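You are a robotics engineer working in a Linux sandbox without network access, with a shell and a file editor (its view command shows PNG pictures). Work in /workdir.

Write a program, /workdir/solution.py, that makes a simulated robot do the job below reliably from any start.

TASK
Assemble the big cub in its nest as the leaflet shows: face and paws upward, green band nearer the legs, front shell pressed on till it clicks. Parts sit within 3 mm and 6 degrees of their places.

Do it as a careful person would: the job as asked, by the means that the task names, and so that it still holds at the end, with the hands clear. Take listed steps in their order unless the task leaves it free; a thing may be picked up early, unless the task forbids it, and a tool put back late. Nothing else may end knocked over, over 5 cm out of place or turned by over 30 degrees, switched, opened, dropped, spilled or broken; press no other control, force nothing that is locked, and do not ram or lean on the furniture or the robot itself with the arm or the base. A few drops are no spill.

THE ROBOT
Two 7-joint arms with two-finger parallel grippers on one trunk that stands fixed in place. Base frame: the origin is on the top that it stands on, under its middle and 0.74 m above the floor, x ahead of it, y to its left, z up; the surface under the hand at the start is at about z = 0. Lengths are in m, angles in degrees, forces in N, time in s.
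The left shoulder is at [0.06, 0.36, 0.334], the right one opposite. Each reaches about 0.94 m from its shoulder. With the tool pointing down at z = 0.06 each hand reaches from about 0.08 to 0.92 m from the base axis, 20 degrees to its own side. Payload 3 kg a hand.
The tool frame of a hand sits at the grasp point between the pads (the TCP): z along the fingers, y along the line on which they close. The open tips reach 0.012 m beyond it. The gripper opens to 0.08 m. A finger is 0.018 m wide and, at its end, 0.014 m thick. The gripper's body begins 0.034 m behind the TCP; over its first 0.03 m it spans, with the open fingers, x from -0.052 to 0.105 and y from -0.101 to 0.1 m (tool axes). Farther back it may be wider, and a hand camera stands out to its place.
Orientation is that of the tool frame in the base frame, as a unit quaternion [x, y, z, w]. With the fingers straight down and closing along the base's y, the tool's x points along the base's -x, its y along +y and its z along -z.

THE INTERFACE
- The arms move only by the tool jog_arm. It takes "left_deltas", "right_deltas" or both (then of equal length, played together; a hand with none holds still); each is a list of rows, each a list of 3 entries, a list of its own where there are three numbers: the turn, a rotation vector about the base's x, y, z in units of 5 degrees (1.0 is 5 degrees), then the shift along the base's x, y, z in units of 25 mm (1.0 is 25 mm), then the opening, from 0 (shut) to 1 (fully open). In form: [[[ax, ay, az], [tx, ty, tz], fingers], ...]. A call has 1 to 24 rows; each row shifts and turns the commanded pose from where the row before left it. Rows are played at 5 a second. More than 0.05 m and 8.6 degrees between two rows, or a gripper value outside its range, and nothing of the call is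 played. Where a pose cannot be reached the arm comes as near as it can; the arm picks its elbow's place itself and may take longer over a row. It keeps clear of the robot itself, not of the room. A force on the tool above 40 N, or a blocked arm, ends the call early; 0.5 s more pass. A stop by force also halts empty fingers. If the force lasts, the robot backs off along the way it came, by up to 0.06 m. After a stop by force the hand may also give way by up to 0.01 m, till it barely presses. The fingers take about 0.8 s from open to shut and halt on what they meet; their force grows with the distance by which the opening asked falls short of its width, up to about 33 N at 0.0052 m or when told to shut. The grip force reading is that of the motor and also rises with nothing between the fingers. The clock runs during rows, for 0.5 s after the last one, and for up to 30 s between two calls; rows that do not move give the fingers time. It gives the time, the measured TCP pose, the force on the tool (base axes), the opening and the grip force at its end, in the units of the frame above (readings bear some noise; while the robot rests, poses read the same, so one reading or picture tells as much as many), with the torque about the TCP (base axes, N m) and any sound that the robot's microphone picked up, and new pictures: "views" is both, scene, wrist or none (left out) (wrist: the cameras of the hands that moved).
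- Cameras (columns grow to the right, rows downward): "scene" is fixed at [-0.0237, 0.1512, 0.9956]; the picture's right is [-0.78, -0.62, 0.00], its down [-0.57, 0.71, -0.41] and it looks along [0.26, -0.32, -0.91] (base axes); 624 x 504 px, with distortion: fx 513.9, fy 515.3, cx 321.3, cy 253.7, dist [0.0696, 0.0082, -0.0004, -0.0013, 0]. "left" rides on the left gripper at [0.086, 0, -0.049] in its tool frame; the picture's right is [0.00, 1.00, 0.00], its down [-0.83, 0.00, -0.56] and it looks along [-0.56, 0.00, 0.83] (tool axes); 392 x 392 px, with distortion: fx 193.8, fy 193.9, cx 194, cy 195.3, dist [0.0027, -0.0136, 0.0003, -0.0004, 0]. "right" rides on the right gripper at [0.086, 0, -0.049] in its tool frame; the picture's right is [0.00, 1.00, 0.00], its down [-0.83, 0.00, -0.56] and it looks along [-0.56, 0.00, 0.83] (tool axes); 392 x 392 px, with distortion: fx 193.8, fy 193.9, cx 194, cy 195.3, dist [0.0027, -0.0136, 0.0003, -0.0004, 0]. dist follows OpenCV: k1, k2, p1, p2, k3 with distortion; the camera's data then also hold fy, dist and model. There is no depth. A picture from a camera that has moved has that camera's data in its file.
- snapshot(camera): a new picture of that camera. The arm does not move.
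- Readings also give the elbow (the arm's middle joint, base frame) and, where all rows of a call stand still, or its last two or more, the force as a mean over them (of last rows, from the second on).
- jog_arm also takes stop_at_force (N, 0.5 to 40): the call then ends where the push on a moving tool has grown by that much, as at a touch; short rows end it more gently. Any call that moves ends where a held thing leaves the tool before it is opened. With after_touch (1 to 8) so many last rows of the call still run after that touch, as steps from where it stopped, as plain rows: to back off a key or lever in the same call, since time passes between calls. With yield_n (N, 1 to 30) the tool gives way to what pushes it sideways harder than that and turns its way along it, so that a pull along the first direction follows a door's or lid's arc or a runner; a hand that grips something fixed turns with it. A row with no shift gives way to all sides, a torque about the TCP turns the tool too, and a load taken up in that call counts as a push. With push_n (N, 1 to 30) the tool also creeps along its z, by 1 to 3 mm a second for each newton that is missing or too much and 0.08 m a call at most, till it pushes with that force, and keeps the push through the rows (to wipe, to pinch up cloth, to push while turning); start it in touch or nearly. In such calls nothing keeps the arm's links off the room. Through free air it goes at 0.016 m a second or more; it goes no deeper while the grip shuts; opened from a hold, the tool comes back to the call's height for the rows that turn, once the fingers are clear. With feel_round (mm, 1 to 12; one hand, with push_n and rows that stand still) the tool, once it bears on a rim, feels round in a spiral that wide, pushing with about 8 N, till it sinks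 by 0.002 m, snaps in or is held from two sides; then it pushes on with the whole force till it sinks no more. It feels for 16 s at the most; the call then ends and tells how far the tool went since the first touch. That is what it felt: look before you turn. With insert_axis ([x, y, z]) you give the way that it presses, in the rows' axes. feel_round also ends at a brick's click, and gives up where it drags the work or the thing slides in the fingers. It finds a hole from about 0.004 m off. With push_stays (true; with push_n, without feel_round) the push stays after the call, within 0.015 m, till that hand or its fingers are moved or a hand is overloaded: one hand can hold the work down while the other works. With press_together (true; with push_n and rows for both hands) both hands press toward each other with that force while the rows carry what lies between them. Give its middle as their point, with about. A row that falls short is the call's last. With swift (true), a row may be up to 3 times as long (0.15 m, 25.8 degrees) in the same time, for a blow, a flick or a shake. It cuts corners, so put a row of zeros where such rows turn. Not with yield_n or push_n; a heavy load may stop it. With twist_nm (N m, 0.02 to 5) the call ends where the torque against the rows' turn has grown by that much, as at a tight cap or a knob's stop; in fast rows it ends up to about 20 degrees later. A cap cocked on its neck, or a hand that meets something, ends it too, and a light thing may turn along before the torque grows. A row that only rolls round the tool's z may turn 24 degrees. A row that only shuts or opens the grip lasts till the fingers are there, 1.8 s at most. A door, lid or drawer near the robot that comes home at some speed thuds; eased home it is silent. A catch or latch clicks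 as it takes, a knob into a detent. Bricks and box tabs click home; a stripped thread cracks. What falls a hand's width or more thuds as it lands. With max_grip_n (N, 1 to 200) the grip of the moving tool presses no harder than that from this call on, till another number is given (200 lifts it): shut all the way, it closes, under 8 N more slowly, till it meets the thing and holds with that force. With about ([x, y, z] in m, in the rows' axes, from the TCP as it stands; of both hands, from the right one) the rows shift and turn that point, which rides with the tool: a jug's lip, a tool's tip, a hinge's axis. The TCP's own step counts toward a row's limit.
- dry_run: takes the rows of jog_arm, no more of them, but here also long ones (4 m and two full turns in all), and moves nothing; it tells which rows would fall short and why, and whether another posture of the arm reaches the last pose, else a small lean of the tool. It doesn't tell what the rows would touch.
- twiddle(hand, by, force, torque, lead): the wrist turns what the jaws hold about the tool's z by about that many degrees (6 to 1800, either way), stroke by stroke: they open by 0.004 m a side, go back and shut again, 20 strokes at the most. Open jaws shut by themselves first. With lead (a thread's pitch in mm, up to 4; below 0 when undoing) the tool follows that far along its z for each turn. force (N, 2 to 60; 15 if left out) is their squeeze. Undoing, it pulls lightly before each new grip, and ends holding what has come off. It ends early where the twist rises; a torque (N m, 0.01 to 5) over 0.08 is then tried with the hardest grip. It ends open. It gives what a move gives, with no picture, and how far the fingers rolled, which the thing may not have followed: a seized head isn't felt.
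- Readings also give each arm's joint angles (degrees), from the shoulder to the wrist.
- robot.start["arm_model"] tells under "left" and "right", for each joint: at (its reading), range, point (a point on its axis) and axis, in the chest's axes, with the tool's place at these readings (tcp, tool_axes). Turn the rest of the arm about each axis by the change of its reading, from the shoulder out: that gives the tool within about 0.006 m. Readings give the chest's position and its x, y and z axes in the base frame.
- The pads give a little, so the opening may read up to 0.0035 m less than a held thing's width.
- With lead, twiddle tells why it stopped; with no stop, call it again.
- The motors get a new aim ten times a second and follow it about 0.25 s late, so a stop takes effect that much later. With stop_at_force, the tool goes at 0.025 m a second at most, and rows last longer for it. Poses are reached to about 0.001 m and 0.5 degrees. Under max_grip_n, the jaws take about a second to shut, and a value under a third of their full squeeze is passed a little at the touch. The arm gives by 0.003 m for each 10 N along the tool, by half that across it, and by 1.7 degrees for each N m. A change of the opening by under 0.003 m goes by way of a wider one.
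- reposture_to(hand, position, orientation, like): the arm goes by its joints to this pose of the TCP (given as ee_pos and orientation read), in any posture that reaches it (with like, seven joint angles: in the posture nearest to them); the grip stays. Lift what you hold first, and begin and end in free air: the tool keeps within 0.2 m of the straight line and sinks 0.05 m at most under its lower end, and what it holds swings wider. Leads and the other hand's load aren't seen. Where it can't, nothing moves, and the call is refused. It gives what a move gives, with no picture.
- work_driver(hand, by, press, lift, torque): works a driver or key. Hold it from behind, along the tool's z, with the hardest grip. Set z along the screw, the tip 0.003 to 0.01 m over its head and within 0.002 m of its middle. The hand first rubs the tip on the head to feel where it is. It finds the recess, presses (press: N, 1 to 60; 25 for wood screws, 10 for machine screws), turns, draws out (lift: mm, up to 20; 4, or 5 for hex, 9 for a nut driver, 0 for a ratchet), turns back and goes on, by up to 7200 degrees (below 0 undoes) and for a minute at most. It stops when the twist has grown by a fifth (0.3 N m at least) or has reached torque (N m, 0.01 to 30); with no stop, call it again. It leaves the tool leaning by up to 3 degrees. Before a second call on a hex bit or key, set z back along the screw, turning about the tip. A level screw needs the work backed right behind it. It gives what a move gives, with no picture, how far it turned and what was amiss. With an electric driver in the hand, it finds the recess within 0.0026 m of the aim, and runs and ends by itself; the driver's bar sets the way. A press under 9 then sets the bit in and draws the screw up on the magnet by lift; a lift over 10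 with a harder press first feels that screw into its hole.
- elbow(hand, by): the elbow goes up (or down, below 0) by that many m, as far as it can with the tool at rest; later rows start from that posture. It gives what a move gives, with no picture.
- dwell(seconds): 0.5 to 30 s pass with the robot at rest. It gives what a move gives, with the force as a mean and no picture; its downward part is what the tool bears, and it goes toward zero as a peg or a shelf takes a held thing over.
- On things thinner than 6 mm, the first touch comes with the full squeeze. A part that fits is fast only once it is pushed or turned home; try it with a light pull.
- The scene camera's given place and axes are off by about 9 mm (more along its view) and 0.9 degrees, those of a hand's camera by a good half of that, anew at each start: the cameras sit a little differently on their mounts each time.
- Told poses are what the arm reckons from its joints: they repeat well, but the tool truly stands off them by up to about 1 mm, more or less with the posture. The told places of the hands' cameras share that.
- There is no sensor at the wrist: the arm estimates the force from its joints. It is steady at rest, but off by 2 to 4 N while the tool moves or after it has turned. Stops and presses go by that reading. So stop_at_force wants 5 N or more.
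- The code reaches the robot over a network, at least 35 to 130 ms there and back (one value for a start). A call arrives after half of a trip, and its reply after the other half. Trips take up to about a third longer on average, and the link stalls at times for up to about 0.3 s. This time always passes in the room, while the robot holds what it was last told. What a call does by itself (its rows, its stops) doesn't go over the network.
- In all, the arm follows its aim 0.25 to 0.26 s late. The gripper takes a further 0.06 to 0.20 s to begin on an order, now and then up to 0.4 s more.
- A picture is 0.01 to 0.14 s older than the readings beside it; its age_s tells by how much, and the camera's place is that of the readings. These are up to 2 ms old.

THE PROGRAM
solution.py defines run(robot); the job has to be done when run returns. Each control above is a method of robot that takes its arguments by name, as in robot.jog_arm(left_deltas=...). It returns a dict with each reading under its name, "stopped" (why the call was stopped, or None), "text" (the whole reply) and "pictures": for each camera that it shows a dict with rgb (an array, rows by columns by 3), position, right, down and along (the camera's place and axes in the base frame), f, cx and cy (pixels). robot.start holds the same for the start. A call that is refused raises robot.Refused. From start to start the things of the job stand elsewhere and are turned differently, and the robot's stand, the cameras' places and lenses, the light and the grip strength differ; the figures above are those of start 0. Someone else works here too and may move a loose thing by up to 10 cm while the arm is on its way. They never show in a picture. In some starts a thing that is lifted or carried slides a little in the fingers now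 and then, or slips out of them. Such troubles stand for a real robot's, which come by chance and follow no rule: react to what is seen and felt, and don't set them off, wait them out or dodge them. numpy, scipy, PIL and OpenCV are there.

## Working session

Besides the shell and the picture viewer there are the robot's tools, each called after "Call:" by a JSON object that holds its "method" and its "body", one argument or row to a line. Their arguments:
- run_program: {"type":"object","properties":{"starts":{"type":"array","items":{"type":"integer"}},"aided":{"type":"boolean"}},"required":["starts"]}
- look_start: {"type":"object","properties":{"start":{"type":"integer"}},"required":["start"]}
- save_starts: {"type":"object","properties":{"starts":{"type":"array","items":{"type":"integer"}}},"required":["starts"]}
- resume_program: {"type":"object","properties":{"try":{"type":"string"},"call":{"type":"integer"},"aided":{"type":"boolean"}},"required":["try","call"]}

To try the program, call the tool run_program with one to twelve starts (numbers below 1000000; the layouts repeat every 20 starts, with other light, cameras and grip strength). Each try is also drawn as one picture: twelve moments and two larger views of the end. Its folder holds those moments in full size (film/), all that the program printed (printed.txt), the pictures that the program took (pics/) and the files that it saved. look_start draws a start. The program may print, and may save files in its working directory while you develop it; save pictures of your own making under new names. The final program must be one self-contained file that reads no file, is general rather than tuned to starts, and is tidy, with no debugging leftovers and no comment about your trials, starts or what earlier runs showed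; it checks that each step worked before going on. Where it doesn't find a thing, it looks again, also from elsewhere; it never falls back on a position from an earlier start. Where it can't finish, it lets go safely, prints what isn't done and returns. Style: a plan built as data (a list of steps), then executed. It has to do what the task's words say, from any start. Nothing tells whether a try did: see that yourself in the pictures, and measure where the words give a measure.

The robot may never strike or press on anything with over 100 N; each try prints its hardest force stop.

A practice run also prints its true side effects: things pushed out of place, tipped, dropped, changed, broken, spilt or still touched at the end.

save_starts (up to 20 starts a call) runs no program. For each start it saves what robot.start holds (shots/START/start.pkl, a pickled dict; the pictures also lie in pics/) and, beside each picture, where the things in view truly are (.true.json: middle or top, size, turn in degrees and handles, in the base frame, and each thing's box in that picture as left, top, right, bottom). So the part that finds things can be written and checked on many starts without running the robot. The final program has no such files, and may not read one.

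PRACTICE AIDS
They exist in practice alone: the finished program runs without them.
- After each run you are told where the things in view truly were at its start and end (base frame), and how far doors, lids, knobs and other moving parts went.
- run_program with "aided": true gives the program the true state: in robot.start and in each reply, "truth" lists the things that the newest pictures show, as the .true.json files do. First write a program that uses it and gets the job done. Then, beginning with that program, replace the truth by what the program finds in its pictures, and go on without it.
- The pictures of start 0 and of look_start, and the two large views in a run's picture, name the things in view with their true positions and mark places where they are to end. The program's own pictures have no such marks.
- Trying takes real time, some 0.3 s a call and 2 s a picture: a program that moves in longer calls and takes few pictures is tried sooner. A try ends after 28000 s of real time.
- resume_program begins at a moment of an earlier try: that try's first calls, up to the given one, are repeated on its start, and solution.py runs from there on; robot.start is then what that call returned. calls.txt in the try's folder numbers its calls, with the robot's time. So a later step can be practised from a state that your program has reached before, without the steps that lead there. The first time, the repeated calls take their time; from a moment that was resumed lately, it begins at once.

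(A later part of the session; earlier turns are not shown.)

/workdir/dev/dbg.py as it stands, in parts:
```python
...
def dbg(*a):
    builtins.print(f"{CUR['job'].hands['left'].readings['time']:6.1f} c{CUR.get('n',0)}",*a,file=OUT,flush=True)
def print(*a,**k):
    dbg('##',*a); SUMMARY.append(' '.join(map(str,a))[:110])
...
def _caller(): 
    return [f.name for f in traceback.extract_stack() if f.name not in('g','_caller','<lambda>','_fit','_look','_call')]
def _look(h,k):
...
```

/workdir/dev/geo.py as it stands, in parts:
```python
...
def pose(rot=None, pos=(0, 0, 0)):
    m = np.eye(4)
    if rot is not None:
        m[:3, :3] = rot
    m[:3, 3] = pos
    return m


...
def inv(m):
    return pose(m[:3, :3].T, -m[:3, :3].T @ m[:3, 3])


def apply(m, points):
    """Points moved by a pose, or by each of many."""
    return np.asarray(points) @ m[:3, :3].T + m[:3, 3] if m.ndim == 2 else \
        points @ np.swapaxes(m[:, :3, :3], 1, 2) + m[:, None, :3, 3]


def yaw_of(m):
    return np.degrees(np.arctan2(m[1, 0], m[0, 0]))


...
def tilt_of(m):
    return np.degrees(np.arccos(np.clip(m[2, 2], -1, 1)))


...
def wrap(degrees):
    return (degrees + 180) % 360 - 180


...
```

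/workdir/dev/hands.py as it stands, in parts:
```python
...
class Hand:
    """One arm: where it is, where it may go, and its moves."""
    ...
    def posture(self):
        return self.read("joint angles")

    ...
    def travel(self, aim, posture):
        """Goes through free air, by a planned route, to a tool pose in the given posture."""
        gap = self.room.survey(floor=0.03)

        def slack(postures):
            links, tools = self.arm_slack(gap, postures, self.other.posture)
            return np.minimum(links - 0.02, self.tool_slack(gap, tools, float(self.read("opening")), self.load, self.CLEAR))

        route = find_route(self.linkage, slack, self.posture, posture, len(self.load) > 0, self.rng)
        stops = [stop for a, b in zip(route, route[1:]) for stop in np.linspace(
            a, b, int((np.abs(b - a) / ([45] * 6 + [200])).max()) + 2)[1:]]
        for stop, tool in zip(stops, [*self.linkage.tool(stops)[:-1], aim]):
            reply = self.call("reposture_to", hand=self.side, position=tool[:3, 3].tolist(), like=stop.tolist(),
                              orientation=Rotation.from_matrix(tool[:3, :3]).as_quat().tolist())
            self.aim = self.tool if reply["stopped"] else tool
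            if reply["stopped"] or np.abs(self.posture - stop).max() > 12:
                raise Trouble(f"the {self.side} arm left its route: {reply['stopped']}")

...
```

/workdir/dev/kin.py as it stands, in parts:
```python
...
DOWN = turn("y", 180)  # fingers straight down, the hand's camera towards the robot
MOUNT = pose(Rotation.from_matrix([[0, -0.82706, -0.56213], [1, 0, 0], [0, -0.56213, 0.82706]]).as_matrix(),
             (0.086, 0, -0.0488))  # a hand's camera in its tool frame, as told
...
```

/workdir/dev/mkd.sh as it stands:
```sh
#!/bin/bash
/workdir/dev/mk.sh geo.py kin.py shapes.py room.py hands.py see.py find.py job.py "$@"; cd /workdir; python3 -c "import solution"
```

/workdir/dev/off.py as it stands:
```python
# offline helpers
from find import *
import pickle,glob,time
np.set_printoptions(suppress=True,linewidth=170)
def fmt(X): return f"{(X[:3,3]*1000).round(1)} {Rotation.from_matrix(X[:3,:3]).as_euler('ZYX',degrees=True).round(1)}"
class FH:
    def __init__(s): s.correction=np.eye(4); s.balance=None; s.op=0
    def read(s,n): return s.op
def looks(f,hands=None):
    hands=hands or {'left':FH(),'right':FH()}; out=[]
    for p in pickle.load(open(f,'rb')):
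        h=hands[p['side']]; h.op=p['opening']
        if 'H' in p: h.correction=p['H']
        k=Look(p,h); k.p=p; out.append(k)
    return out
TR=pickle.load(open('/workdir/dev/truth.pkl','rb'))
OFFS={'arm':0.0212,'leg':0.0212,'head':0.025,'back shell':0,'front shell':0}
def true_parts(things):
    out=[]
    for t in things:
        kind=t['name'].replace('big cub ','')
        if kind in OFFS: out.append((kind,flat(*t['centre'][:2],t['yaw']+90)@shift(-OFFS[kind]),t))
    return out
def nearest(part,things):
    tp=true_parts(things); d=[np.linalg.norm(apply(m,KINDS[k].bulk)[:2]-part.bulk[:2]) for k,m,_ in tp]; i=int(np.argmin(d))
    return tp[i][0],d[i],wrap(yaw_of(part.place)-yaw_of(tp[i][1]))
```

```bash
cd /workdir && cat > dev/show.sh <<'EOF'
#!/bin/bash
# show.sh RUN from to [all]
f=/workdir/runs/$1/out.txt
if [ "$4" = all ]; then awk -v a=$2 -v b=$3 '$1>=a && $1<=b' $f | sed 's/  */ /g' | cut -c1-${5:-170}
else awk -v a=$2 -v b=$3 '$1>=a && $1<=b' $f | grep -v "^ *[0-9.]* c[0-9]*  *\(rep\|jog\) " | sed 's/  */ /g' | cut -c1-${5:-170}; fi
EOF
chmod +x dev/show.sh; grep -n "=== choose\|##" runs/017_start3/out.txt | cut -c1-130; dev/show.sh 017_start3 385 420 all
```

```text
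51:  69.2 c48 === choose back shell [149.1 111.    0.1] [-1.2  0.   0.1] ('right', 'back shell', 0, 180, 0) 25 0.0638
105: 124.1 c83 === choose left leg [ 358.8 -163.3   -0. ] [-141.6    0.    -0. ] ('right', 'leg', 0, 0, 0) 4 0.0337
157: 167.1 c112 === choose right leg [ 404.9 -285.1    0.1] [-136.1    0.3   -0. ] ('left', 'leg', 0, 0, 12) 18 0.0337
216: 218.8 c147 === choose left arm [ 291.6 -166.8   -0. ] [-158.1    0.     0. ] ('left', 'arm', 0, 0, 0) 2 0.0308
269: 261.4 c175 === choose right arm [171.3 -58.7  -1.1] [-12.9  -1.6  -0.3] ('left', 'arm', 0, 0, 0) 14 0.0308
325: 303.2 c205 === choose head [317.  332.3   0. ] [-102.8    0.1    0.1] ('right', 'head', 0, 0, 0) 5 0.061200000000000004
385: 367.6 c238 === choose front shell [365.  203.3  -0. ] [-5.3  0.   0. ] ('right', 'front shell', 0, 0, 0) 1 0.0637
446: 416.6 c271 ## the cub is assembled
 385.7 c249 jog r fetch [362.1 204.6 47.8] [-5.3 0.6 -0.1] F [ 0.8 -0.3 -1.4] op 0.0488 
 385.7 c250 look 60 fit/fetch right
 385.7 c250 truth [([0.365, 0.205, 0.043], -95.0, 0)]
 385.7 c250 fit gauge front shell [364.5 203.9 34.1] [-5.3 0.5 0.2] moved [ 0.3 0.1 -0.2] [0.2 0.2 0. ] m 0.92 seen 350
 385.7 c250 grasp [-2.7 -0.1 13.9] [-0. -0. -0.3] part [364.5 203.9 34.1] [-5.3 0.5 0.2]
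 387.1 c251 rep r deliver [347.1 165.2 73.3] [-4. 0.1 0.1] F [-0.1 -0.8 -1.7] op 0.0488 [ 61 32 0 116 0 32 65] 
 388.8 c252 rep r deliver [288. 29.6 71.2] [ 0.8 -0.1 -0.2] F [ 1.2 0.3 -1.5] op 0.0488 [ 59 16 1 146 -1 19 60] 
 389.8 c253 jog r deliver [287.9 29.9 71. ] [ 0.8 -0.1 -0.2] F [ 1.5 0.4 -1.4] op 0.0488 
 389.8 c254 look 61 fit/deliver right
 389.8 c254 truth [([0.291, 0.03, 0.066], -89.0, 1)]
 389.8 c254 fit gauge front shell [290.2 29.3 57.8] [0.8 0. 0.2] moved [-0.5 0. 0.2] [-0. 0.2 0.1] m 0.91 seen 228
 389.8 c254 grasp [-2.2 -0.1 13.7] [-0. -0.2 -0.3] part [290.2 29.3 57.8] [0.8 0. 0.2]
 389.8 c254 fit sight_seat back shell [290.1 30. 9.8] [ 0.8 -0. 0. ] moved [-0.2 -0. 0. ] [ 0.1 -0. 0. ] m 0.81 seen 142
 392.7 c255 jog r deliver [287.5 30.7 59.5] [ 0.8 -0.1 -0.2] F [-0.9 0.1 1.1] op 0.0488 
 392.7 c256 look 62 fit/deliver right
 392.7 c256 truth [([0.291, 0.031, 0.055], -89.0, 1)]
 392.7 c256 fit gauge front shell [289. 29.8 46.4] [0.8 0.3 0.2] moved [-0.5 0. 0.2] [-0. 0.3 0. ] m 0.92 seen 243
 392.7 c256 grasp [-1.8 -0.1 13.5] [ 0. -0.5 -0.4] part [289. 29.8 46.4] [0.8 0.3 0.2]
 392.7 c256 fit sight_seat back shell [289.6 29.9 9.6] [ 0.8 -0. -0. ] moved [-0.2 0. 0. ] [ 0. -0. -0.] m 0.69 seen 139
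 395.7 c257 jog r deliver [288.2 30.7 53.1] [ 0.8 -0.1 -0.7] F [-0.9 -1.5 -1.2] op 0.0488 
 395.7 c258 look 63 fit/deliver right
 395.7 c258 truth [([0.291, 0.031, 0.048], -89.0, 1)]
 395.7 c258 fit gauge front shell [289.3 30.2 40.1] [ 0.7 0.5 -0.4] moved [-0.4 0. 0.1] [-0. 0.1 -0. ] m 0.91 seen 236
 395.7 c258 grasp [-1.5 -0.2 13.3] [ 0. -0.7 -0.4] part [289.3 30.2 40.1] [ 0.7 0.5 -0.4]
 395.7 c258 fit sight_seat back shell [289.8 30.2 9.5] [ 0.8 -0. -0. ] moved [-0. 0. 0.] [ 0. -0. -0.] m 0.67 seen 137
 398.7 c259 jog r deliver [288.8 30.5 52.8] [ 0.7 -0.9 -0.3] F [ 0.3 0.5 -0.7] op 0.0488 
 399.9 c260 jog r lower [288.4 30.6 48.6] [ 0.7 -0.8 -0.3] F [-1.5 0.3 1.9] op 0.0488 
 401.2 c261 jog r lower [288. 30.3 45.6] [ 0.7 -0.9 -0.3] F [-1.5 1.4 0.7] op 0.0488 
 402.4 c262 jog r lower [287.7 30.3 44.1] [ 0.7 -0.8 -0.3] F [-4. -0.5 3.4] op 0.0488 snap
 403.6 c263 jog r lower [287.7 30.5 44. ] [ 0.6 -0.8 -0.3] F [-5.4 -3.6 6.8] op 0.0488 
 404.9 c264 jog r lower [287.7 30.5 44. ] [ 0.7 -0.8 -0.3] F [-5.7 -2.7 8.8] op 0.0488 
 404.9 c265 look 64 fit/deliver right
 404.9 c265 truth [([0.291, 0.031, 0.039], -89.0, 0)]
 404.9 c265 fit gauge front shell [288.4 30.1 31.4] [ 0.4 1.6 -0.2] moved [-0.6 0. 0.2] [-0.3 1.8 -0.3] m 0.96 seen 237
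 404.9 c265 grasp [-1.3 -0.2 13.1] [ 0.3 -2.5 -0.1] part [288.4 30.1 31.4] [ 0.4 1.6 -0.2]
 407.2 c266 jog r release [287.6 30.3 44.1] [ 0.7 -0.9 -0.3] F [-0.9 0.7 1.2] op 0.0636 
 408.9 c267 jog r release [288.5 30.9 75.9] [ 0.7 -0.9 -0.3] F [ 1. 0.9 -1.2] op 0.0636 
 410.1 c268 jog r release [288.5 31. 75.8] [ 0.7 -0.9 -0.3] F [ 0.7 1. -1.2] op 0.0799 
 410.1 c269 look 65 deliver/release right
 410.1 c269 fit inspect back shell [290.3 29.9 9.6] [0.3 0.1 0. ] moved [ 0.3 -0.1 0.1] [-0.4 0.1 0. ] m 0.65 seen 67
 410.1 c269 fit inspect leg [274. 39. 17.9] [150.5 0.2 0.1] moved [-0.1 0.1 0.4] [ 0.2 1. -0.2] m 0.91 seen 161
 410.1 c269 fit inspect leg [274.5 19.7 16.5] [-151.9 -2.5 -0.5] moved [-0. 0.4 -0.8] [-1.9 -1.6 -0. ] m 0.28 seen 167
 410.1 c269 fit inspect arm [299.2 43.4 17.2] [71.1 -0.7 -0. ] moved [-0.1 -0.1 0.2] [1.1 0. 0.3] m 0.85 seen 62
 410.1 c269 fit inspect arm [299.6 16.7 16.9] [-67.6 -0.4 0.5] moved [-0. -0.1 -0.5] [ 1.9 -0. -0.1] m 0.86 seen 60
 410.1 c269 fit inspect head [309.7 30.3 18.5] [1.7 1.4 1.3] moved [0.2 0.2 1.1] [1.3 1.6 1.2] m 0.26 seen 112
 410.1 c269 fit inspect front shell [290.5 29.9 30.6] [ 0.1 0.2 -0.1] moved [ 0.5 -0.1 -0. ] [-0.6 0.2 -0.1] m 0.86 seen 215
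 414.7 c270 rep r go [ 427.8 -152.5 319.8] [ 0. -0.7 -0.7] F [0. 0.9 0.4] op 0.0799 [ 30 -21 0 143 -1 58 30] 
 416.6 c271 rep r go [ 300.2 -360. 499.8] [ 0.1 -0.1 0.2] F [ 1.1 -0.1 0.2] op 0.0799 [ 0 -57 0 139 0 97 0] 
 416.6 c271 ## the cub is assembled
 416.6 c271 final back shell [0.2 0.6 0. ] [ 0.4 0. -0. ]
 416.6 c271 final left leg [0.5 0.1 0.4] [0.6 0.2 0.1]
 416.6 c271 final right leg [ 0.1 -0.3 -0.1] [ 0.1 -1. -0.5]
 416.6 c271 final left arm [ 0.6 0.1 -0.3] [ 1.1 -0.7 -0. ]
 416.6 c271 final right arm [-0.6 0.8 -0.5] [ 2.4 -0.4 0.5]
 416.6 c271 final head [ 0.4 0.9 -0.1] [ 0.5 -0.1 0.1]
 416.6 c271 final front shell [ 0.4 0.6 -0. ] [ 0.2 0.2 -0.1]
```

```bash
cd /workdir/dev && ./show.sh 017_start3 340 368 | tail -22; python3 view.py 017_start3 57w 61w 63w 64w 65w 65
```

```text
 345.2 c226 look 54 fit/deliver right
 345.2 c226 truth [([0.336, 0.031, 0.052], -90.0, 0)]
 345.2 c226 fit gauge head [309.4 30.4 33.3] [-0. 0.1 0. ] moved [-0. 0. 0.] [-0. 0. -0.] m 0.64 seen 134
 345.2 c226 grasp [34.1 -0.2 19.9] [ 0.1 -0.3 -0.2] part [309.4 30.4 33.3] [-0. 0.1 0. ]
 345.2 c226 fit sight_seat back shell [290.4 30.3 9.5] [ 0.6 -0. -0. ] moved [-0. -0. 0.] [-0. -0. -0.] m 0.93 seen 342
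 349.7 c228 look 55 fit/deliver right
 349.7 c228 truth [([0.336, 0.031, 0.044], -89.0, 0)]
 349.7 c228 fit gauge head [309.6 30.3 26.3] [ 0.5 0. -0. ] moved [ 0.1 -0. -0.1] [ 0. -0.1 -0.1] m 0.65 seen 126
 349.7 c228 grasp [34. -0.2 19.9] [ 0.1 -0.3 -0.2] part [309.6 30.3 26.3] [ 0.5 0. -0. ]
 349.7 c228 fit sight_seat back shell [290.5 30.2 9.6] [ 0.7 -0.1 -0. ] moved [ 0. -0. 0.] [ 0.1 -0.1 -0. ] m 0.95 seen 371
 360.3 c234 look 56 fit/deliver right
 360.3 c234 truth [([0.336, 0.031, 0.036], -89.0, 0)]
 360.3 c234 fit gauge head [309.5 30. 17. ] [ 0.8 -0.8 -0.2] moved [ 0. -0.2 -0.4] [ 0.3 -0.8 -0.2] m 0.61 seen 98
 360.3 c234 grasp [34.3 -0.3 19.9] [-0.3 0.6 0.1] part [309.5 30. 17. ] [ 0.8 -0.8 -0.2]
 367.6 c238 look 57 deliver/release right
 367.6 c238 fit inspect back shell [290.7 30.2 9.7] [ 0.7 -0.4 -0.1] moved [ 0.1 -0. 0.2] [-0. -0.4 -0.1] m 0.92 seen 309
 367.6 c238 fit inspect leg [274.3 39.4 17.6] [150.3 -0.8 0.3] moved [0.2 0. 0.2] [ 0.1 -1.2 0.3] m 0.94 seen 181
 367.6 c238 fit inspect leg [274.6 20.4 17.4] [-149.9 -1. -0.5] moved [-0. -0. 0.3] [-0.8 -1.2 -0.7] m 0.94 seen 186
 367.6 c238 fit inspect arm [299.5 43.8 17.1] [70. -0.7 -0.4] moved [ 0.1 -0.1 -0.2] [ 0.3 -0.1 0.1] m 0.92 seen 121
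 367.6 c238 fit inspect arm [300.1 17. 17.5] [-69.5 -0.3 0.6] moved [ 0. 0. -0.1] [ 0. -1. 0.4] m 0.90 seen 116
 367.6 c238 fit inspect head [309.8 30.5 17.4] [ 0.5 -0.1 0.1] moved [ 0.2 -0. -0.1] [ 0.1 -0.1 0.1] m 0.82 seen 204
 367.6 c238 === choose front shell [365. 203.3 -0. ] [-5.3 0. 0. ] ('right', 'front shell', 0, 0, 0) 1 0.0637
```

View /tmp/v.png

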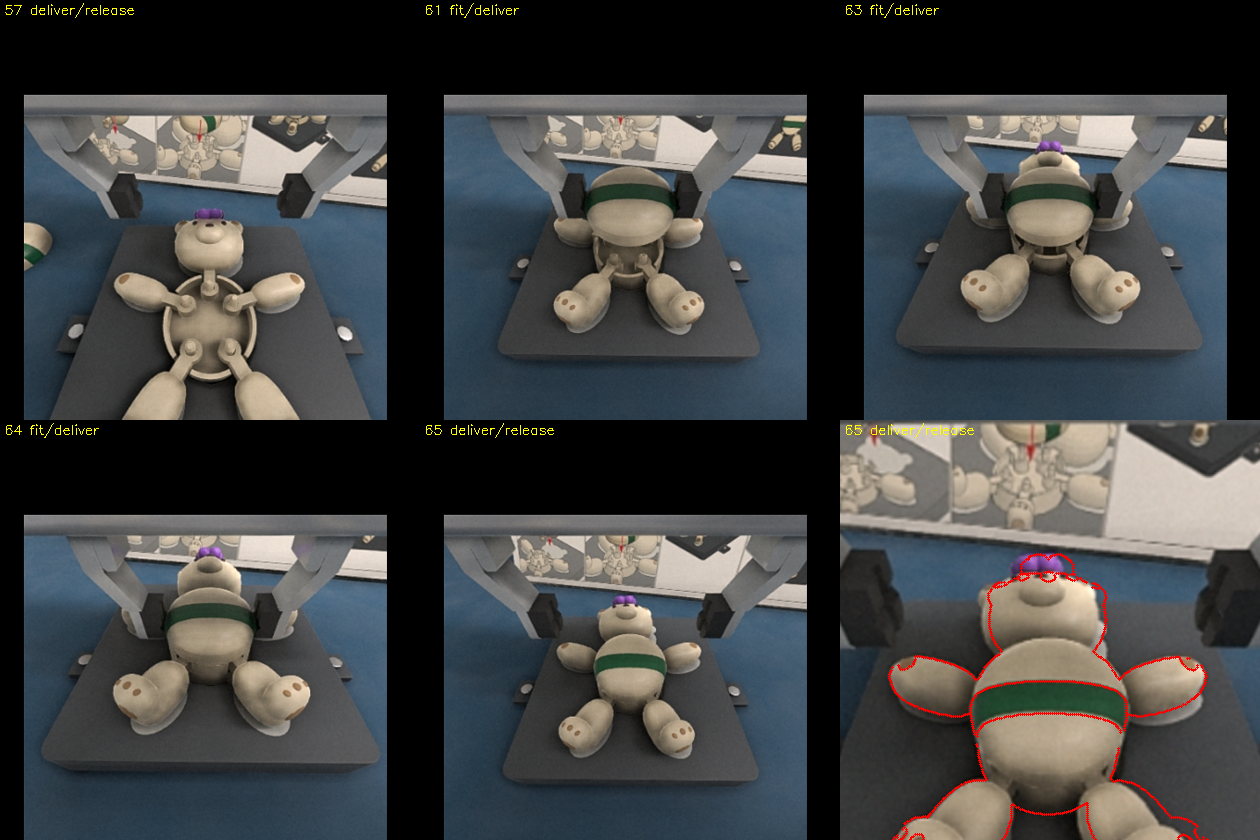

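```bash
cd /workdir/dev && cat > slides.py <<'EOF'
# in-hand truth per carry: prints carries in which the part moved in the tool frame
from off import *
import sys
for run in sys.argv[1:]:
  for f in sorted(glob.glob(f'../runs/{run}*/log.pkl')):
    L=pickle.load(open(f,'rb')); seq=[]; out=[]
    for n,p in enumerate(L+[dict(held=None)]):
        if not p['held']:
            if seq:
                v=np.array([s[1] for s in seq]); d=v-v[0]; d[:,3]=wrap(d[:,3])
                if np.abs(d[:,:3]).max()>1.7 or np.abs(d[:,3:]).max()>2.5: out.append(f"  {kind} "+' '.join(f"{n}:{np.round(x).astype(int)}".replace('  ',' ') for n,x in seq))
            seq=[]; continue
        kind=p['held'][0]; axes=np.stack([p['right'],p['down'],p['along']],1); T=pose(axes,p['position'])@inv(MOUNT)@DOWN
        c=[t for t in p['truth'] or () if kind in t['name'] and np.linalg.norm(np.array(t['centre'])-T[:3,3])<0.025]
        if c: t=c[0]; seq.append((n,np.r_[apply(inv(T),t['centre'])*1000,wrap(t['yaw']+90-yaw_of(T)),t['tilt']-tilt_of(T)]))
    print(f.split('/')[2]); print('\n'.join(out),end='\n' if out else '')
EOF
python3 slides.py 016 017; ./show.sh 017_start0 165 215 all 200
```

```text
016_start10
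  arm 37:[-10 -1 -5  2  9] 38:[-9 0 -5 3 -3] 39:[-9 0 -4 2 -3] 40:[-9 -1 -5 2 -4] 41:[-9 -1 -5 2 -3]
017_start0
017_start1
  leg 20:[-8 0 0 -1 5] 21:[-9 1 0 -1 -5] 22:[-9 1 0 -1 -5] 23:[-9 1 0 -1 -5] 24:[-9 1 0 -2 -4]
  head 52:[-5 0 -2 1 -1] 53:[-6 0 -2 0 0] 54:[-7 0 -2 0 1] 55:[-6 0 -1 0 1] 56:[-7 0 -1 0 1]
017_start2
  leg 20:[-8 1 0 0 -1] 21:[-9 -1 -1 0 0] 22:[-8 -1 -1 1 0] 23:[-9 -1 -1 0 0] 24:[-9 0 -1 0 0]
  leg 28:[-7 1 0 -1 2] 29:[-9 1 0 -1 -2] 30:[-9 1 0 0 -2] 31:[-9 1 -1 0 -2] 32:[-9 1 0 -1 -2]
  arm 36:[-7 -1 -6 -1 2] 37:[-7 1 -7 -1 -2] 38:[-8 1 -6 -1 -2] 39:[-8 1 -6 -1 -2] 40:[-8 1 -6 -1 -2]
017_start3
  arm 36:[-8 0 -5 0 2] 37:[-8 0 -6 -1 0] 38:[-8 0 -6 -1 -1] 39:[-8 -1 -6 -1 0] 40:[-8 0 -6 0 0]
  arm 44:[-9 0 -6 0 1] 45:[-9 0 -6 0 -2] 46:[-9 0 -5 0 -2] 47:[-9 0 -6 0 -2] 48:[-9 -1 -5 -1 -2]
017_start4
  leg 20:[-8 -1 0 0 1] 21:[-9 1 0 0 -2] 22:[-9 1 0 0 -2] 23:[-8 2 0 -1 -3] 24:[-9 2 0 0 -2]
  arm 36:[-11  0 -4  3  2] 37:[-10  1 -3  2 -5]
  arm 41:[-9 1 -5 0 2] 42:[-10  0 -6  0 -1] 43:[-10 -1 -6  0 -2] 44:[-9 -1 -6 0 -1] 45:[-10 -1 -5  0 -1]
017_start5
 166.0 c104 jog l hover [ 358.7 -276.8 48.9] [116.9 -0.2 0.1] F [ -5.9 -10. -3.2] op 0.05 
 166.0 c105 look 22 fetch/hover left
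 166.0 c105 TILTED big cub leg [0.31, -0.166, 0.008] -139.0 99
 166.0 c105 notice 22 [('leg', '[ 319. -191.3 -0.2] [97.9 -0.4 -0. ]', 5.0)] missing []
 168.3 c106 jog l grip [ 358.7 -277.3 34.5] [116.9 -0.2 0.1] F [-5.9 -9.9 -2. ] op 0.034 
 169.8 c107 jog l grip [ 358.8 -277.2 14.4] [116.9 -0.2 0.1] F [-0.2 0.4 0.2] op 0.034 
 169.8 c108 look 23 fetch/grip left
 169.8 c108 TILTED big cub leg [0.31, -0.166, 0.008] -139.0 99
 169.8 c108 fit grip leg [ 373.7 -304.7 0. ] [117. 0.3 -0. ] moved [-1.4 -0.3 0.5] [-0.1 0.4 -0.3] m 0.95 seen 288
 171.8 c109 jog l grip [ 358.7 -277.2 14.4] [116.9 -0.1 0.1] F [-0.1 0.2 0.2] op 0.0186 
 173.6 c110 jog l fetch [ 359.2 -277.2 48.8] [116.9 -0.2 0.1] F [-0.2 0.8 -2.3] op 0.0186 
 173.6 c111 look 24 fit/fetch left
 173.6 c111 TILTED big cub leg [0.31, -0.166, 0.008] -139.0 99
 173.6 c111 truth [([0.364, -0.286, 0.048], 27.0, 0)]
 173.6 c111 fit gauge leg [ 373.4 -304.9 34.7] [117. 0.4 0.4] moved [-0.1 0.1 0.5] [0. 0.1 0.4] m 0.85 seen 150
 173.6 c111 grasp [31.3 -0.1 14.1] [-0.1 -0.5 -0.3] part [ 373.4 -304.9 34.7] [117. 0.4 0.4]
 175.1 c112 rep l deliver [ 336.2 -221.9 71.4] [124.6 0.1 0.2] F [-0.5 -1.1 -1.2] op 0.0186 [ 61 38 4 105 -4 37 -168] 
 176.6 c113 rep l deliver [ 296.5 -117.1 62.2] [136.8 -0.6 -0.2] F [-0.2 -1.2 -1.4] op 0.0186 [ 58 26 5 130 -5 26 -156] 
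 178.0 c114 rep l deliver [246.7 6.2 57.6] [149.9 -0.5 -0.2] F [ 0.1 -2.7 -1.2] op 0.0186 [ 63 13 0 155 1 13 -149] 
 179.0 c115 jog l deliver [246.7 6.1 57.7] [149.7 -0.5 -0.2] F [ 0.3 -1.9 -1.2] op 0.0186 
 179.0 c116 look 25 fit/deliver left
 179.0 c116 TILTED big cub leg [0.31, -0.166, 0.008] -139.0 99
 179.0 c116 truth [([0.255, 0.001, 0.057], 60.0, 0)]
 179.0 c116 fit gauge leg [273.9 -9. 43.3] [149.8 -0. 0.1] moved [-0.2 0. 0.1] [ 0. 0. -0.] m 0.83 seen 105
 179.0 c116 grasp [31.5 -0.1 14. ] [-0.1 -0.6 -0.3] part [273.9 -9. 43.3] [149.8 -0. 0.1]
 179.0 c116 fit sight_seat back shell [289.3 -18.8 9.5] [-0. 0. 0.] moved [-0.2 -0.1 0. ] [0.2 0. 0. ] m 0.93 seen 454
 181.9 c117 jog l deliver [246.3 6.3 47.8] [149.7 -0.5 -0.2] F [0.1 0.8 0.6] op 0.0186 
 181.9 c118 look 26 fit/deliver left
 181.9 c118 TILTED big cub leg [0.31, -0.166, 0.008] -139.0 99
 181.9 c118 truth [([0.255, 0.001, 0.047], 60.0, 0)]
 181.9 c118 fit gauge leg [273.8 -8.8 33.2] [149.8 -0.2 0. ] moved [ 0.1 0. -0.1] [ 0. -0.2 -0. ] m 0.81 seen 79
 181.9 c118 grasp [31.4 -0.1 14. ] [-0.1 -0.4 -0.2] part [273.8 -8.8 33.2] [149.8 -0.2 0. ]
 181.9 c118 fit sight_seat back shell [289.5 -19. 9.3] [0. 0. 0.1] moved [-0. -0. 0.] [0.1 0. 0.1] m 0.92 seen 483
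 184.6 c119 jog l deliver [246.9 4.9 40.8] [149.7 -0.5 -0.2] F [-0.8 -0.1 -0.4] op 0.0186 
 184.6 c120 look 27 fit/deliver left
 184.6 c120 TILTED big cub leg [0.31, -0.166, 0.008] -139.0 99
 184.6 c120 truth [([0.255, 0.0, 0.04], 60.0, 0)]
 184.6 c120 fit gauge leg [274. -10.3 26.2] [149.9 -0.4 0. ] moved [ 0.1 -0. -0.1] [ 0. -0.3 -0. ] m 0.78 seen 62
 184.6 c120 grasp [31.4 -0.1 14. ] [-0.2 -0.1 -0.2] part [274. -10.3 26.2] [149.9 -0.4 0. ]
 184.6 c120 fit sight_seat back shell [289.4 -19.2 9.5] [0.4 0.1 0.1] moved [-0. -0.2 0. ] [0.4 0.1 0.1] m 0.92 seen 498
 187.2 c121 jog l deliver [246. 5.6 40.7] [150.3 0.1 -0.5] F [ 0. -0.4 -0.5] op 0.0186 
 188.4 c122 jog l lower [246.1 5.7 36.7] [150.3 0.1 -0.5] F [ 0.2 -0.5 0.1] op 0.0186 
 189.5 c123 jog l lower [246.1 5.5 34.2] [150.3 0.1 -0.5] F [ 0.3 -0.3 0. ] op 0.0186 
 190.6 c124 jog l lower [246.1 5.4 32.2] [150.3 0.1 -0.5] F [ 0.7 0.1 -0.2] op 0.0186 
 191.8 c125 jog l lower [246.2 5.3 32.2] [150.3 0.1 -0.5] F [0.4 0.8 3.2] op 0.0186 
 191.8 c126 look 28 fit/deliver left
 191.8 c126 TILTED big cub leg [0.31, -0.166, 0.008] -139.0 99
 191.8 c126 truth [([0.255, 0.0, 0.032], 60.0, 0)]
 191.8 c126 fit gauge leg [273.6 -9.8 17.6] [150.2 -0.3 -0.2] moved [-0.1 0.1 -0.1] [-0.1 -0.5 0.1] m 0.67 seen 33
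 191.8 c126 grasp [31.5 -0.1 13.9] [-0.1 0.3 -0.3] part [273.6 -9.8 17.6] [150.2 -0.3 -0.2]
 194.7 c127 jog l release [246.2 5.1 31.1] [150.3 0.1 -0.5] F [0. 0.5 0.1] op 0.0338 
 196.2 c128 jog l release [245.8 5.8 65.7] [150.3 0.1 -0.5] F [-0.4 1.2 -2.2] op 0.0338 
 197.6 c129 jog l release [245.8 5.7 65.7] [150.3 0.1 -0.5] F [-0.5 1.2 -1.9] op 0.0637 
 197.6 c130 look 29 deliver/release left
 197.6 c130 TILTED big cub leg [0.31, -0.166, 0.008] -139.0 99
 197.6 c130 fit inspect back shell [289. -18.5 9.7] [0.2 0.1 0.3] moved [-0.3 0.6 0.2] [-0.3 0.1 0.3] m 0.95 seen 418
 197.6 c130 fit inspect leg [273.7 -9.8 18.2] [149.9 0. -0.6] moved [-0.1 0.1 0.7] [-0.3 0. -0.6] m 0.87 seen 122
 197.6 c130 === choose right leg [ 319. -191.3 -0.2] [97.9 -0.4 -0. ] ('left', 'leg', 0, 0, 0) 4 0.0337
 202.4 c131 jog l hover [245.8 5.7 65.6] [150.3 0.1 -0.5] F [-0.5 0.9 -1.7] op 0.0338 
 204.3 c132 rep l hover [ 314.7 -162. 49.6] [97.9 -0.4 -0.3] F [ 1.3 4.2 -0.1] op 0.0338 [ 54 33 9 119 -11 29 -190] 
 205.4 c133 jog l hover [ 314.7 -161.9 49.6] [98. -0.4 -0.3] F [ 1.1 4. -0.2] op 0.0497 
 205.4 c134 look 30 fetch/hover left
 205.4 c134 TILTED big cub leg [0.31, -0.166, 0.008] -139.0 99
 205.4 c134 notice 30 [('head', '[ 235.2 -174.3 -0.1] [-153.4 0.2 -0.1]', 0.8)] missing []
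 209.0 c135 jog l grip [ 314.1 -161.6 34.7] [97.9 -0.6 -0.2] F [0.6 2.9 1. ] op 0.0338 
 210.6 c136 jog l grip [ 315.2 -162. 14.6] [98. -0.5 -0.2] F [ 0. -1.5 -0.2] op 0.0338 
 210.6 c137 look 31 fetch/grip left
 210.6 c137 TILTED big cub leg [0.31, -0.166, 0.008] -139.0 99
 210.6 c137 fit grip leg [ 318.3 -189.1 -0.9] [100.2 -2.1 0.1] moved [ 2.3 0.4 -0.7] [ 2.2 -1.7 0.2] m 0.24 seen 272
 210.6 c137 ## the leg is not between the fingers
 212.3 c138 jog l recover [ 314.4 -161.6 49.3] [97.9 -0.5 -0.2] F [ 0.1 0. -1.8] op 0.0338 
 214.2 c139 jog l gaze [ 314.5 -161.8 49.4] [98. -0.5 -0.2] F [ 0.2 0.3 -1.3] op 0.0 
```

```bash
cd /workdir/dev && ./show.sh 017_start0 128 160 all 230; grep -n "held thing" ../runs/017_start0/out.txt ../runs/017_start0/calls.txt | cut -c1-420; python3 view.py 017_start0 20r 21w 30w 31r; python3 - <<'EOF'
import cv2
a=cv2.imread('/tmp/v.png'); cv2.imwrite('/tmp/v.png',cv2.hconcat([a[:420],a[420:,:420]]))
EOF
```

```text
 129.0 c83 jog r hover [ 340.5 -194.4 50. ] [98.8 0.1 0.1] F [-0.4 0.8 0.5] op 0.05 
 129.0 c84 look 18 fetch/hover right
 129.0 c84 notice 18 [('head', '[ 235.1 -175.1 -0.2] [-153.4 0.1 -0.1]', 0.8), ('leg', '[ 344.5 -224.3 -0.2] [97.3 0.1 0.1]', 0.7), ('leg', '[ 372.8 -303.7 -0.5] [117.1 -0.1 0.2]', 0.4)] missing []
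 133.4 c85 jog r grip [ 340.3 -194.7 34. ] [97.3 -0. 0.2] F [-0.2 -0.7 -0.1] op 0.034 
 135.2 c86 jog r grip [ 340.4 -194.7 14.6] [97.3 -0. 0.2] F [-0.4 0. 2. ] op 0.034 
 135.2 c87 look 19 fetch/grip right
 135.2 c87 fit grip leg [ 344.4 -224.2 -0.6] [97.3 -0.1 0.2] moved [ 0.1 0.1 -0.3] [ 0. -0.2 0.2] m 0.95 seen 291
 136.4 c88 jog r grip [ 341.6 -194.5 14.2] [97.3 -0. 0.2] F [-1.1 0.3 1.2] op 0.034 
 138.3 c89 jog r grip [ 341.6 -194.6 14.1] [97.3 -0. 0.2] F [-1.1 0.5 0.9] op 0.0186 
 140.1 c90 jog r fetch [ 341.4 -195. 49.1] [97.3 -0. 0.2] F [ 0.3 -0.2 -0.5] op 0.0186 
 140.1 c91 look 20 fit/fetch right
 140.1 c91 truth [([0.342, -0.204, 0.048], 7.0, 0)]
 140.1 c91 fit gauge leg [ 344.3 -224.7 34.1] [97.1 0.1 -0.5] moved [ 0.2 -0. -0.5] [-0.1 0.2 -0.8] m 0.90 seen 162
 140.1 c91 grasp [29.5 -0.1 15.2] [ 0.1 -0.1 0.8] part [ 344.3 -224.7 34.1] [97.1 0.1 -0.5]
 142.2 c92 rep r deliver [ 333.2 -143.7 71.6] [110.6 -0.2 0.1] F [0.3 0.9 1. ] op 0.0005 [ 39 5 0 164 2 11 -73] stopped (right hand): the held thing left the tool; the commanded pose is now the measured one 
 142.2 c92 ## the right arm left its route: stopped (right hand): the held thing left the tool; the commanded pose is now the measured one
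 143.8 c93 jog r recover [ 333.2 -143.7 71.6] [110.6 -0.2 0.1] F [0. 1.1 0.8] op 0.0005 
 145.3 c94 jog r release [ 333.2 -143.7 71.6] [110.6 -0.2 0.1] F [0.1 1. 0.8] op 0.0294 
 146.9 c95 jog r release [ 333.1 -143.9 106.3] [110.6 -0.2 0.1] F [-0.5 -0.2 -0.4] op 0.0294 
 148.2 c96 jog r release [ 333.2 -143.9 106.3] [110.6 -0.2 0.1] F [-0.5 0. -0.1] op 0.0594 
 148.2 c97 look 21 recover/release right
 148.2 c97 TILTED big cub leg [0.31, -0.166, 0.008] -139.0 99
 148.2 c97 notice 21 [('head', '[ 234.3 -174.3 -0.1] [-153.4 -0.1 0.1]', 1.0), ('leg', '[ 316.2 -186.5 0.1] [96.3 -0. -0. ]', 2.5)] missing []
 148.2 c97 === choose left leg [ 372.8 -303.7 -0.5] [117.1 -0.1 0.2] ('left', 'leg', 0, 0, 0) 5 0.0337
 154.9 c98 rep r go [ 409.1 -237.9 305.7] [55.4 -0.2 0.3] F [ 0.2 1.4 -0.3] op 0.0594 [ 20 -30 0 152 0 58 -36] 
 156.7 c99 rep r go [ 299.2 -359.9 499.9] [-0.2 -0.3 -0.1] F [-0.3 0.1 1. ] op 0.0594 [ 0 -57 0 140 0 97 0] 
 157.9 c100 jog l hover [299.8 359.9 499.7] [0. 0. 0.] F [ 1. 1.1 -1.6] op 0.034 
../runs/017_start0/out.txt:119: 142.2 c92        rep r deliver [ 333.2 -143.7   71.6] [110.6  -0.2   0.1] F [0.3 0.9 1. ] op 0.0005 [ 39   5   0 164   2  11 -73] stopped (right hand): the held thing left the tool; the commanded pose is now the measured one 
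../runs/017_start0/out.txt:120: 142.2 c92 ## the right arm left its route: stopped (right hand): the held thing left the tool; the commanded pose is now the measured one
```

View /tmp/v.png

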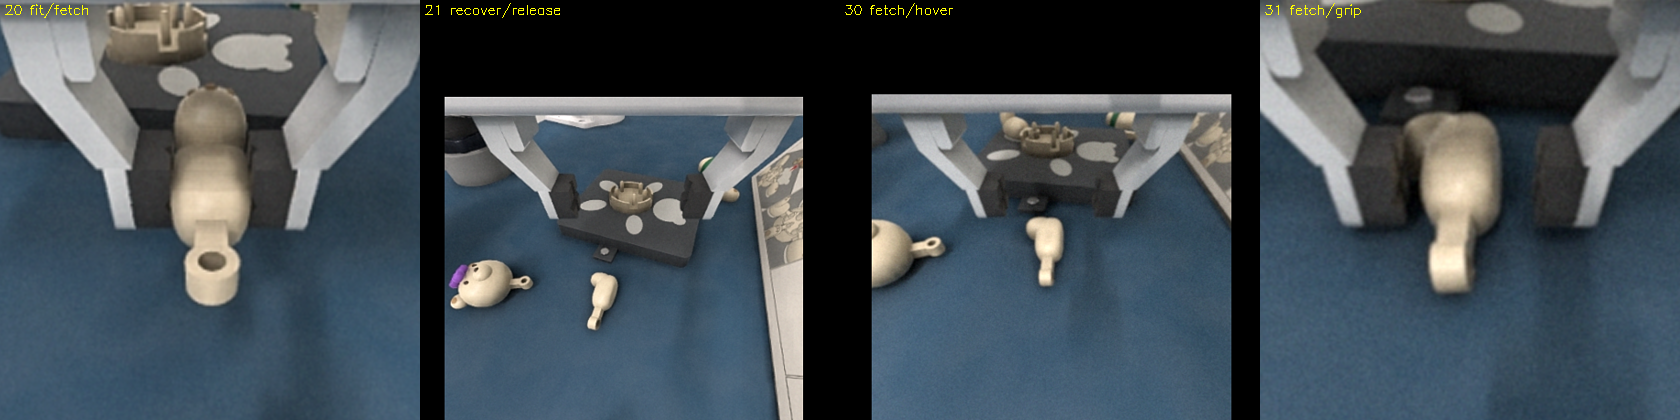

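```bash
cd /workdir/dev && ./show.sh 017_start5 60 120 all 200 | grep -v notice | head -30; grep -h "reposture" ../runs/017_start5/calls.txt | tail -8 | cut -c1-330; cat > top.py <<'EOF'
# top view of layouts: python3 top.py starts...
from off import *
import sys
def draw(n,S=1100):
    im=np.full((int(0.5*S),int(0.9*S),3),40,np.uint8)
    P=lambda p:np.c_[(0.45-p[:,1])*S,(0.48-p[:,0])*S].astype(np.int32)
    things=TR[n] if not isinstance(TR[n],dict) else list(TR[n].values())
    return im,P,things
if __name__=='__main__':
    print(type(TR),TR[2])
EOF
python3 top.py | cut -c1-900
```

```text
 61.0 c42 rep l go [303.7 -9.7 104.6] [36.1 16. 27.4] F [-0.8 3. 0.7] op 0.0799 [ 52 20 0 127 15 62 74] 
 61.8 c43 jog l gaze [303.7 -9.6 104.6] [36.1 16. 27.4] F [-0.9 3.2 0.3] op 0.0799 
 61.8 c44 look 8 calibrate_camera/gaze left
 65.3 c45 rep l go [304.6 -5.5 88.4] [-59.1 37.6 -6.7] F [ 3. -6. -2.7] op 0.0799 [ 52 27 2 120 3 72 -4] 
 66.1 c46 jog l gaze [304.6 -5.4 88.4] [-59.1 37.6 -6.7] F [ 2.7 -6.2 -3.1] op 0.0799 
 66.1 c47 look 9 calibrate_camera/gaze left
 66.1 c47 === choose back shell [125.6 178.2 0.2] [0.8 0. 0.1] ('right', 'back shell', 0, 180, 0) 45 0.0638
 78.4 c48 rep l go [389.2 64. 247.7] [-43.8 18.6 -2.4] F [ 3.7 -1.3 -1.9] op 0.0799 [ 45 -1 -3 130 2 70 -3] 
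 79.9 c49 rep l go [410.4 173.1 374.1] [-29.1 -0.1 0. ] F [ 1.5 0.2 -1.8] op 0.0799 [ 26 -28 2 141 1 68 -2] 
 81.7 c50 rep l go [299.4 360. 500.5] [ 0.1 -0.1 -0. ] F [-0.8 1. 0. ] op 0.0799 [ 0 -57 0 139 0 97 0] 
 83.4 c51 jog r hover [ 299.7 -360.1 499.8] [-0.1 0. 0.1] F [ 2.3 -0.4 1.7] op 0.0634 
 85.5 c52 rep r hover [437.6 -99.4 330. ] [ 83.1 16.6 -10.9] F [-0.7 -2.2 -1.5] op 0.0634 [ 23 -13 18 133 -17 65 -37] 
 85.5 c52 ## the robot refused reposture_to: it found no way there; nothing moved
 85.5 c52 === choose back shell [125.6 178.2 0.2] [0.8 0. 0.1] ('right', 'back shell', 0, 180, -12) 31 0.0638
 88.9 c53 jog r hover [437.6 -99.7 330.1] [ 83.1 16.5 -11. ] F [-0.5 -1.8 -1.6] op 0.0634 
 88.9 c53 ## the robot refused reposture_to: it found no way there; nothing moved
 88.9 c53 === choose back shell [125.6 178.2 0.2] [0.8 0. 0.1] ('right', 'back shell', 0, 0, 12) 31 0.0638
 92.2 c54 jog r hover [437.6 -99.7 330.2] [ 83.1 16.5 -11. ] F [-0.3 -1.8 -1.6] op 0.0634 
 92.2 c54 ## the robot refused reposture_to: it found no way there; nothing moved
 92.2 c54 === choose back shell [125.6 178.2 0.2] [0.8 0. 0.1] ('right', 'back shell', 0, 0, 0) 51 0.0638
 95.6 c55 jog r hover [437.6 -99.7 330.1] [ 83.1 16.5 -11. ] F [-0.2 -1.7 -2. ] op 0.0634 
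 95.6 c55 ## the robot refused reposture_to: it found no way there; nothing moved
 95.6 c55 === choose back shell [125.6 178.2 0.2] [0.8 0. 0.1] ('left', 'back shell', 0, 0, 0) 68 0.0638
 100.2 c56 rep r go [ 299.4 -360.2 500.2] [-0.1 -0.2 -0.1] F [ 2.6 -0.8 2.3] op 0.0634 [ 1 -57 0 140 0 97 0] 
 101.4 c57 jog l hover [300.2 359.8 500.1] [0. 0. 0.] F [-1.6 3. -1. ] op 0.0638 
 103.1 c58 rep l hover [368.4 136.9 432.3] [-22.3 -9.7 -30.5] F [ 0.8 0.5 -0.8] op 0.0638 [ 14 -40 7 145 38 71 -17] 
 104.7 c59 rep l hover [361.5 5.4 330.8] [-14.9 -13.4 -49. ] F [-1.2 1. -1. ] op 0.0638 [ 28 -23 13 151 76 44 -35] 
 106.4 c60 rep l hover [279.6 14.3 163.8] [ -2.5 -6.6 -38. ] F [0.9 2.1 0.8] op 0.0638 [ 36 -7 26 157 114 18 -52] 
 106.4 c60 ## the robot refused reposture_to: it found no way there; nothing moved
 106.4 c60 === choose back shell [125.6 178.2 0.2] [0.8 0. 0.1] ('left', 'back shell', 0, 180, 0) 68 0.0638
50 81.7 s reposture_to
52 85.5 s reposture_to
56 100.2 s reposture_to
58 103.1 s reposture_to
59 104.7 s reposture_to
60 106.4 s reposture_to
62 110.8 s reposture_to
63 112.6 s reposture_to
<class 'dict'> [{'name': 'back shell', 'centre': [0.155, 0.099, 0.014], 'size': [0.05, 0.058, 0.027], 'yaw': -65.0, 'tilt': 0, 'foot_top_z': [0.0, 0.027]}, {'name': 'big cub arm', 'centre': [0.223, -0.103, 0.009], 'size': [0.017, 0.053, 0.018], 'yaw': 90.0, 'tilt': 3, 'foot_top_z': [-0.001, 0.018]}, {'name': 'big cub arm', 'centre': [0.142, -0.016, 0.009], 'size': [0.017, 0.053, 0.018], 'yaw': 113.0, 'tilt': 3, 'foot_top_z': [-0.001, 0.018]}, {'name': 'big cub leg', 'centre': [0.36, -0.156, 0.014], 'size': [0.02, 0.054, 0.027], 'yaw': 169.0, 'tilt': 0, 'foot_top_z': [0.0, 0.027]}, {'name': 'big cub leg', 'centre': [0.253, -0.251, 0.014], 'size': [0.02, 0.054, 0.027], 'yaw': -128.0, 'tilt':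 0, 'foot_top_z': [0.0, 0.027]}, {'name': 'front shell', 'centre': [0.379, 0.121, 0.009], 'size': [0.05, 0.058, 0.017], 'yaw': 2.0, 'tilt': 0, 'foot_top_z': [0.0, 0.017], 'box': [125, -17, 173, 24]}, {'
```

```bash
cd /workdir/runs && python3 - <<'EOF'
import cv2,pickle,numpy as np
ims=[]
for r,n in (('017_start2',1),('017_start4',1),('017_start5',0),):
    L=pickle.load(open(r+'/log.pkl','rb')); ims.append(cv2.resize(L[n]['rgb'][::-1,::-1,::-1],None,fx=1.3,fy=1.3,interpolation=cv2.INTER_CUBIC))
cv2.imwrite('/tmp/v.png',np.hstack(ims))
EOF
```

```text
(no output)
```

View /tmp/v.png

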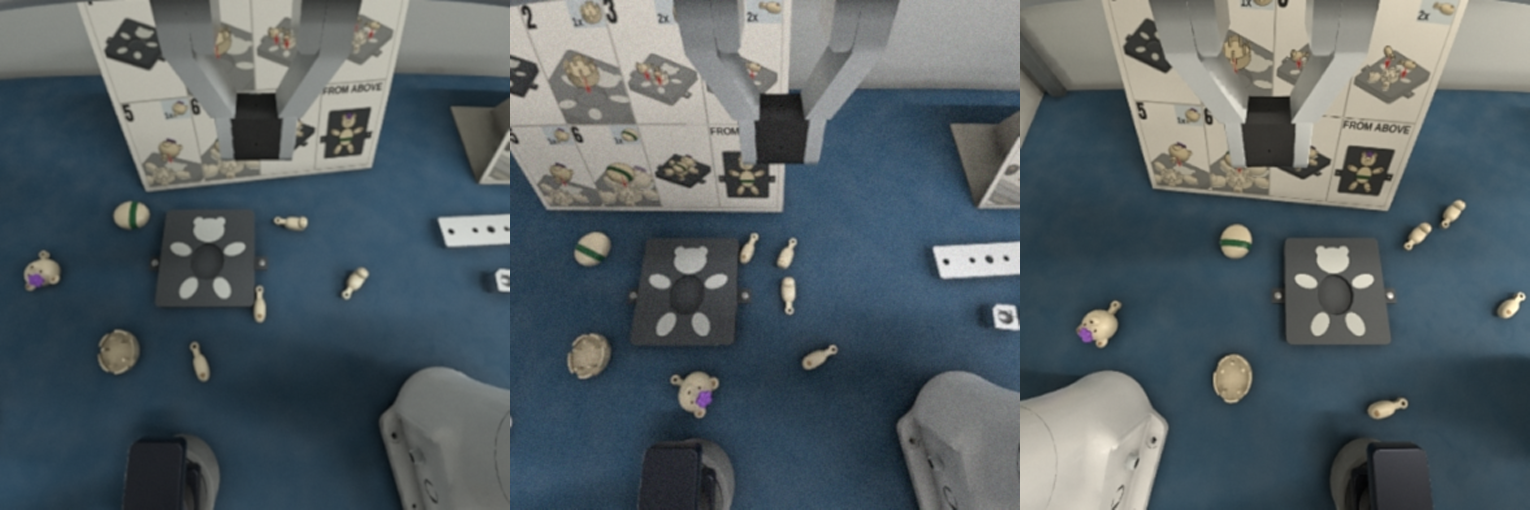

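```bash
cd /workdir/dev && cat >> dbg.py <<'EOF'
_oc=Hand.call
def _call2(h,control,**k):
    try: return _oc(h,control,**k)
    except Trouble:
        CUR['n']=CUR.get('n',0)+1
        if 'like' in k: dbg('REFUSED',h.side,h.posture.round().astype(int).tolist(),np.round(k['like']).astype(int).tolist(),h.other.posture.round().astype(int).tolist())
        raise
Hand.call=_call2
EOF
sed -i "s/not in('g','_caller','<lambda>','_fit','_look','_call')/not in('g','_caller','<lambda>','_fit','_look','_call','_call2')/" dbg.py; ./mkd.sh dbg.py; tail -8 ../runs/017_start5/out.txt | cut -c1-200; sed -n 48,56p ../runs/017_start5/calls.txt
```

```text
 106.4 c60        rep l hover [279.6  14.3 163.8] [ -2.5  -6.6 -38. ] F [0.9 2.1 0.8] op 0.0638 [ 36  -7  26 157 114  18 -52]  
 106.4 c60 ## the robot refused reposture_to: it found no way there; nothing moved
 106.4 c60 === choose back shell [125.6 178.2   0.2] [0.8 0.  0.1] ('left', 'back shell', 0, 180, 0) 68 0.0638
 108.9 c61        jog l hover [279.8  14.  164.1] [ -2.6  -6.6 -38. ] F [1.2 2.4 0.3] op 0.0638   
 110.8 c62        rep l hover [291.8  17.6 153.2] [-30.4 -12.4 -20.6] F [ 1.5  1.1 -1.9] op 0.0638 [ 35  -4  26 158  70  14 -38]  
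 112.6 c63        rep l hover [287.3  -1.5 145.3] [-59.5 -14.4  -3.7] F [ 4.1 -2.5 -1.9] op 0.0638 [ 32  -1  30 159  27   9 -24]  
 112.6 c63 ## the left arm left its route: None
 112.6 c63 ## not done: fit back shell, true up, fit left leg, fit right leg, fit left arm, fit right arm, fit head, true up, fit front shell, press home, true up, stand clear
48 78.4 s reposture_to
49 79.9 s reposture_to
50 81.7 s reposture_to
51 83.4 s jog_arm
52 85.5 s reposture_to
53 88.9 s jog_arm
54 92.2 s jog_arm
55 95.6 s jog_arm
56 100.2 s reposture_to
```

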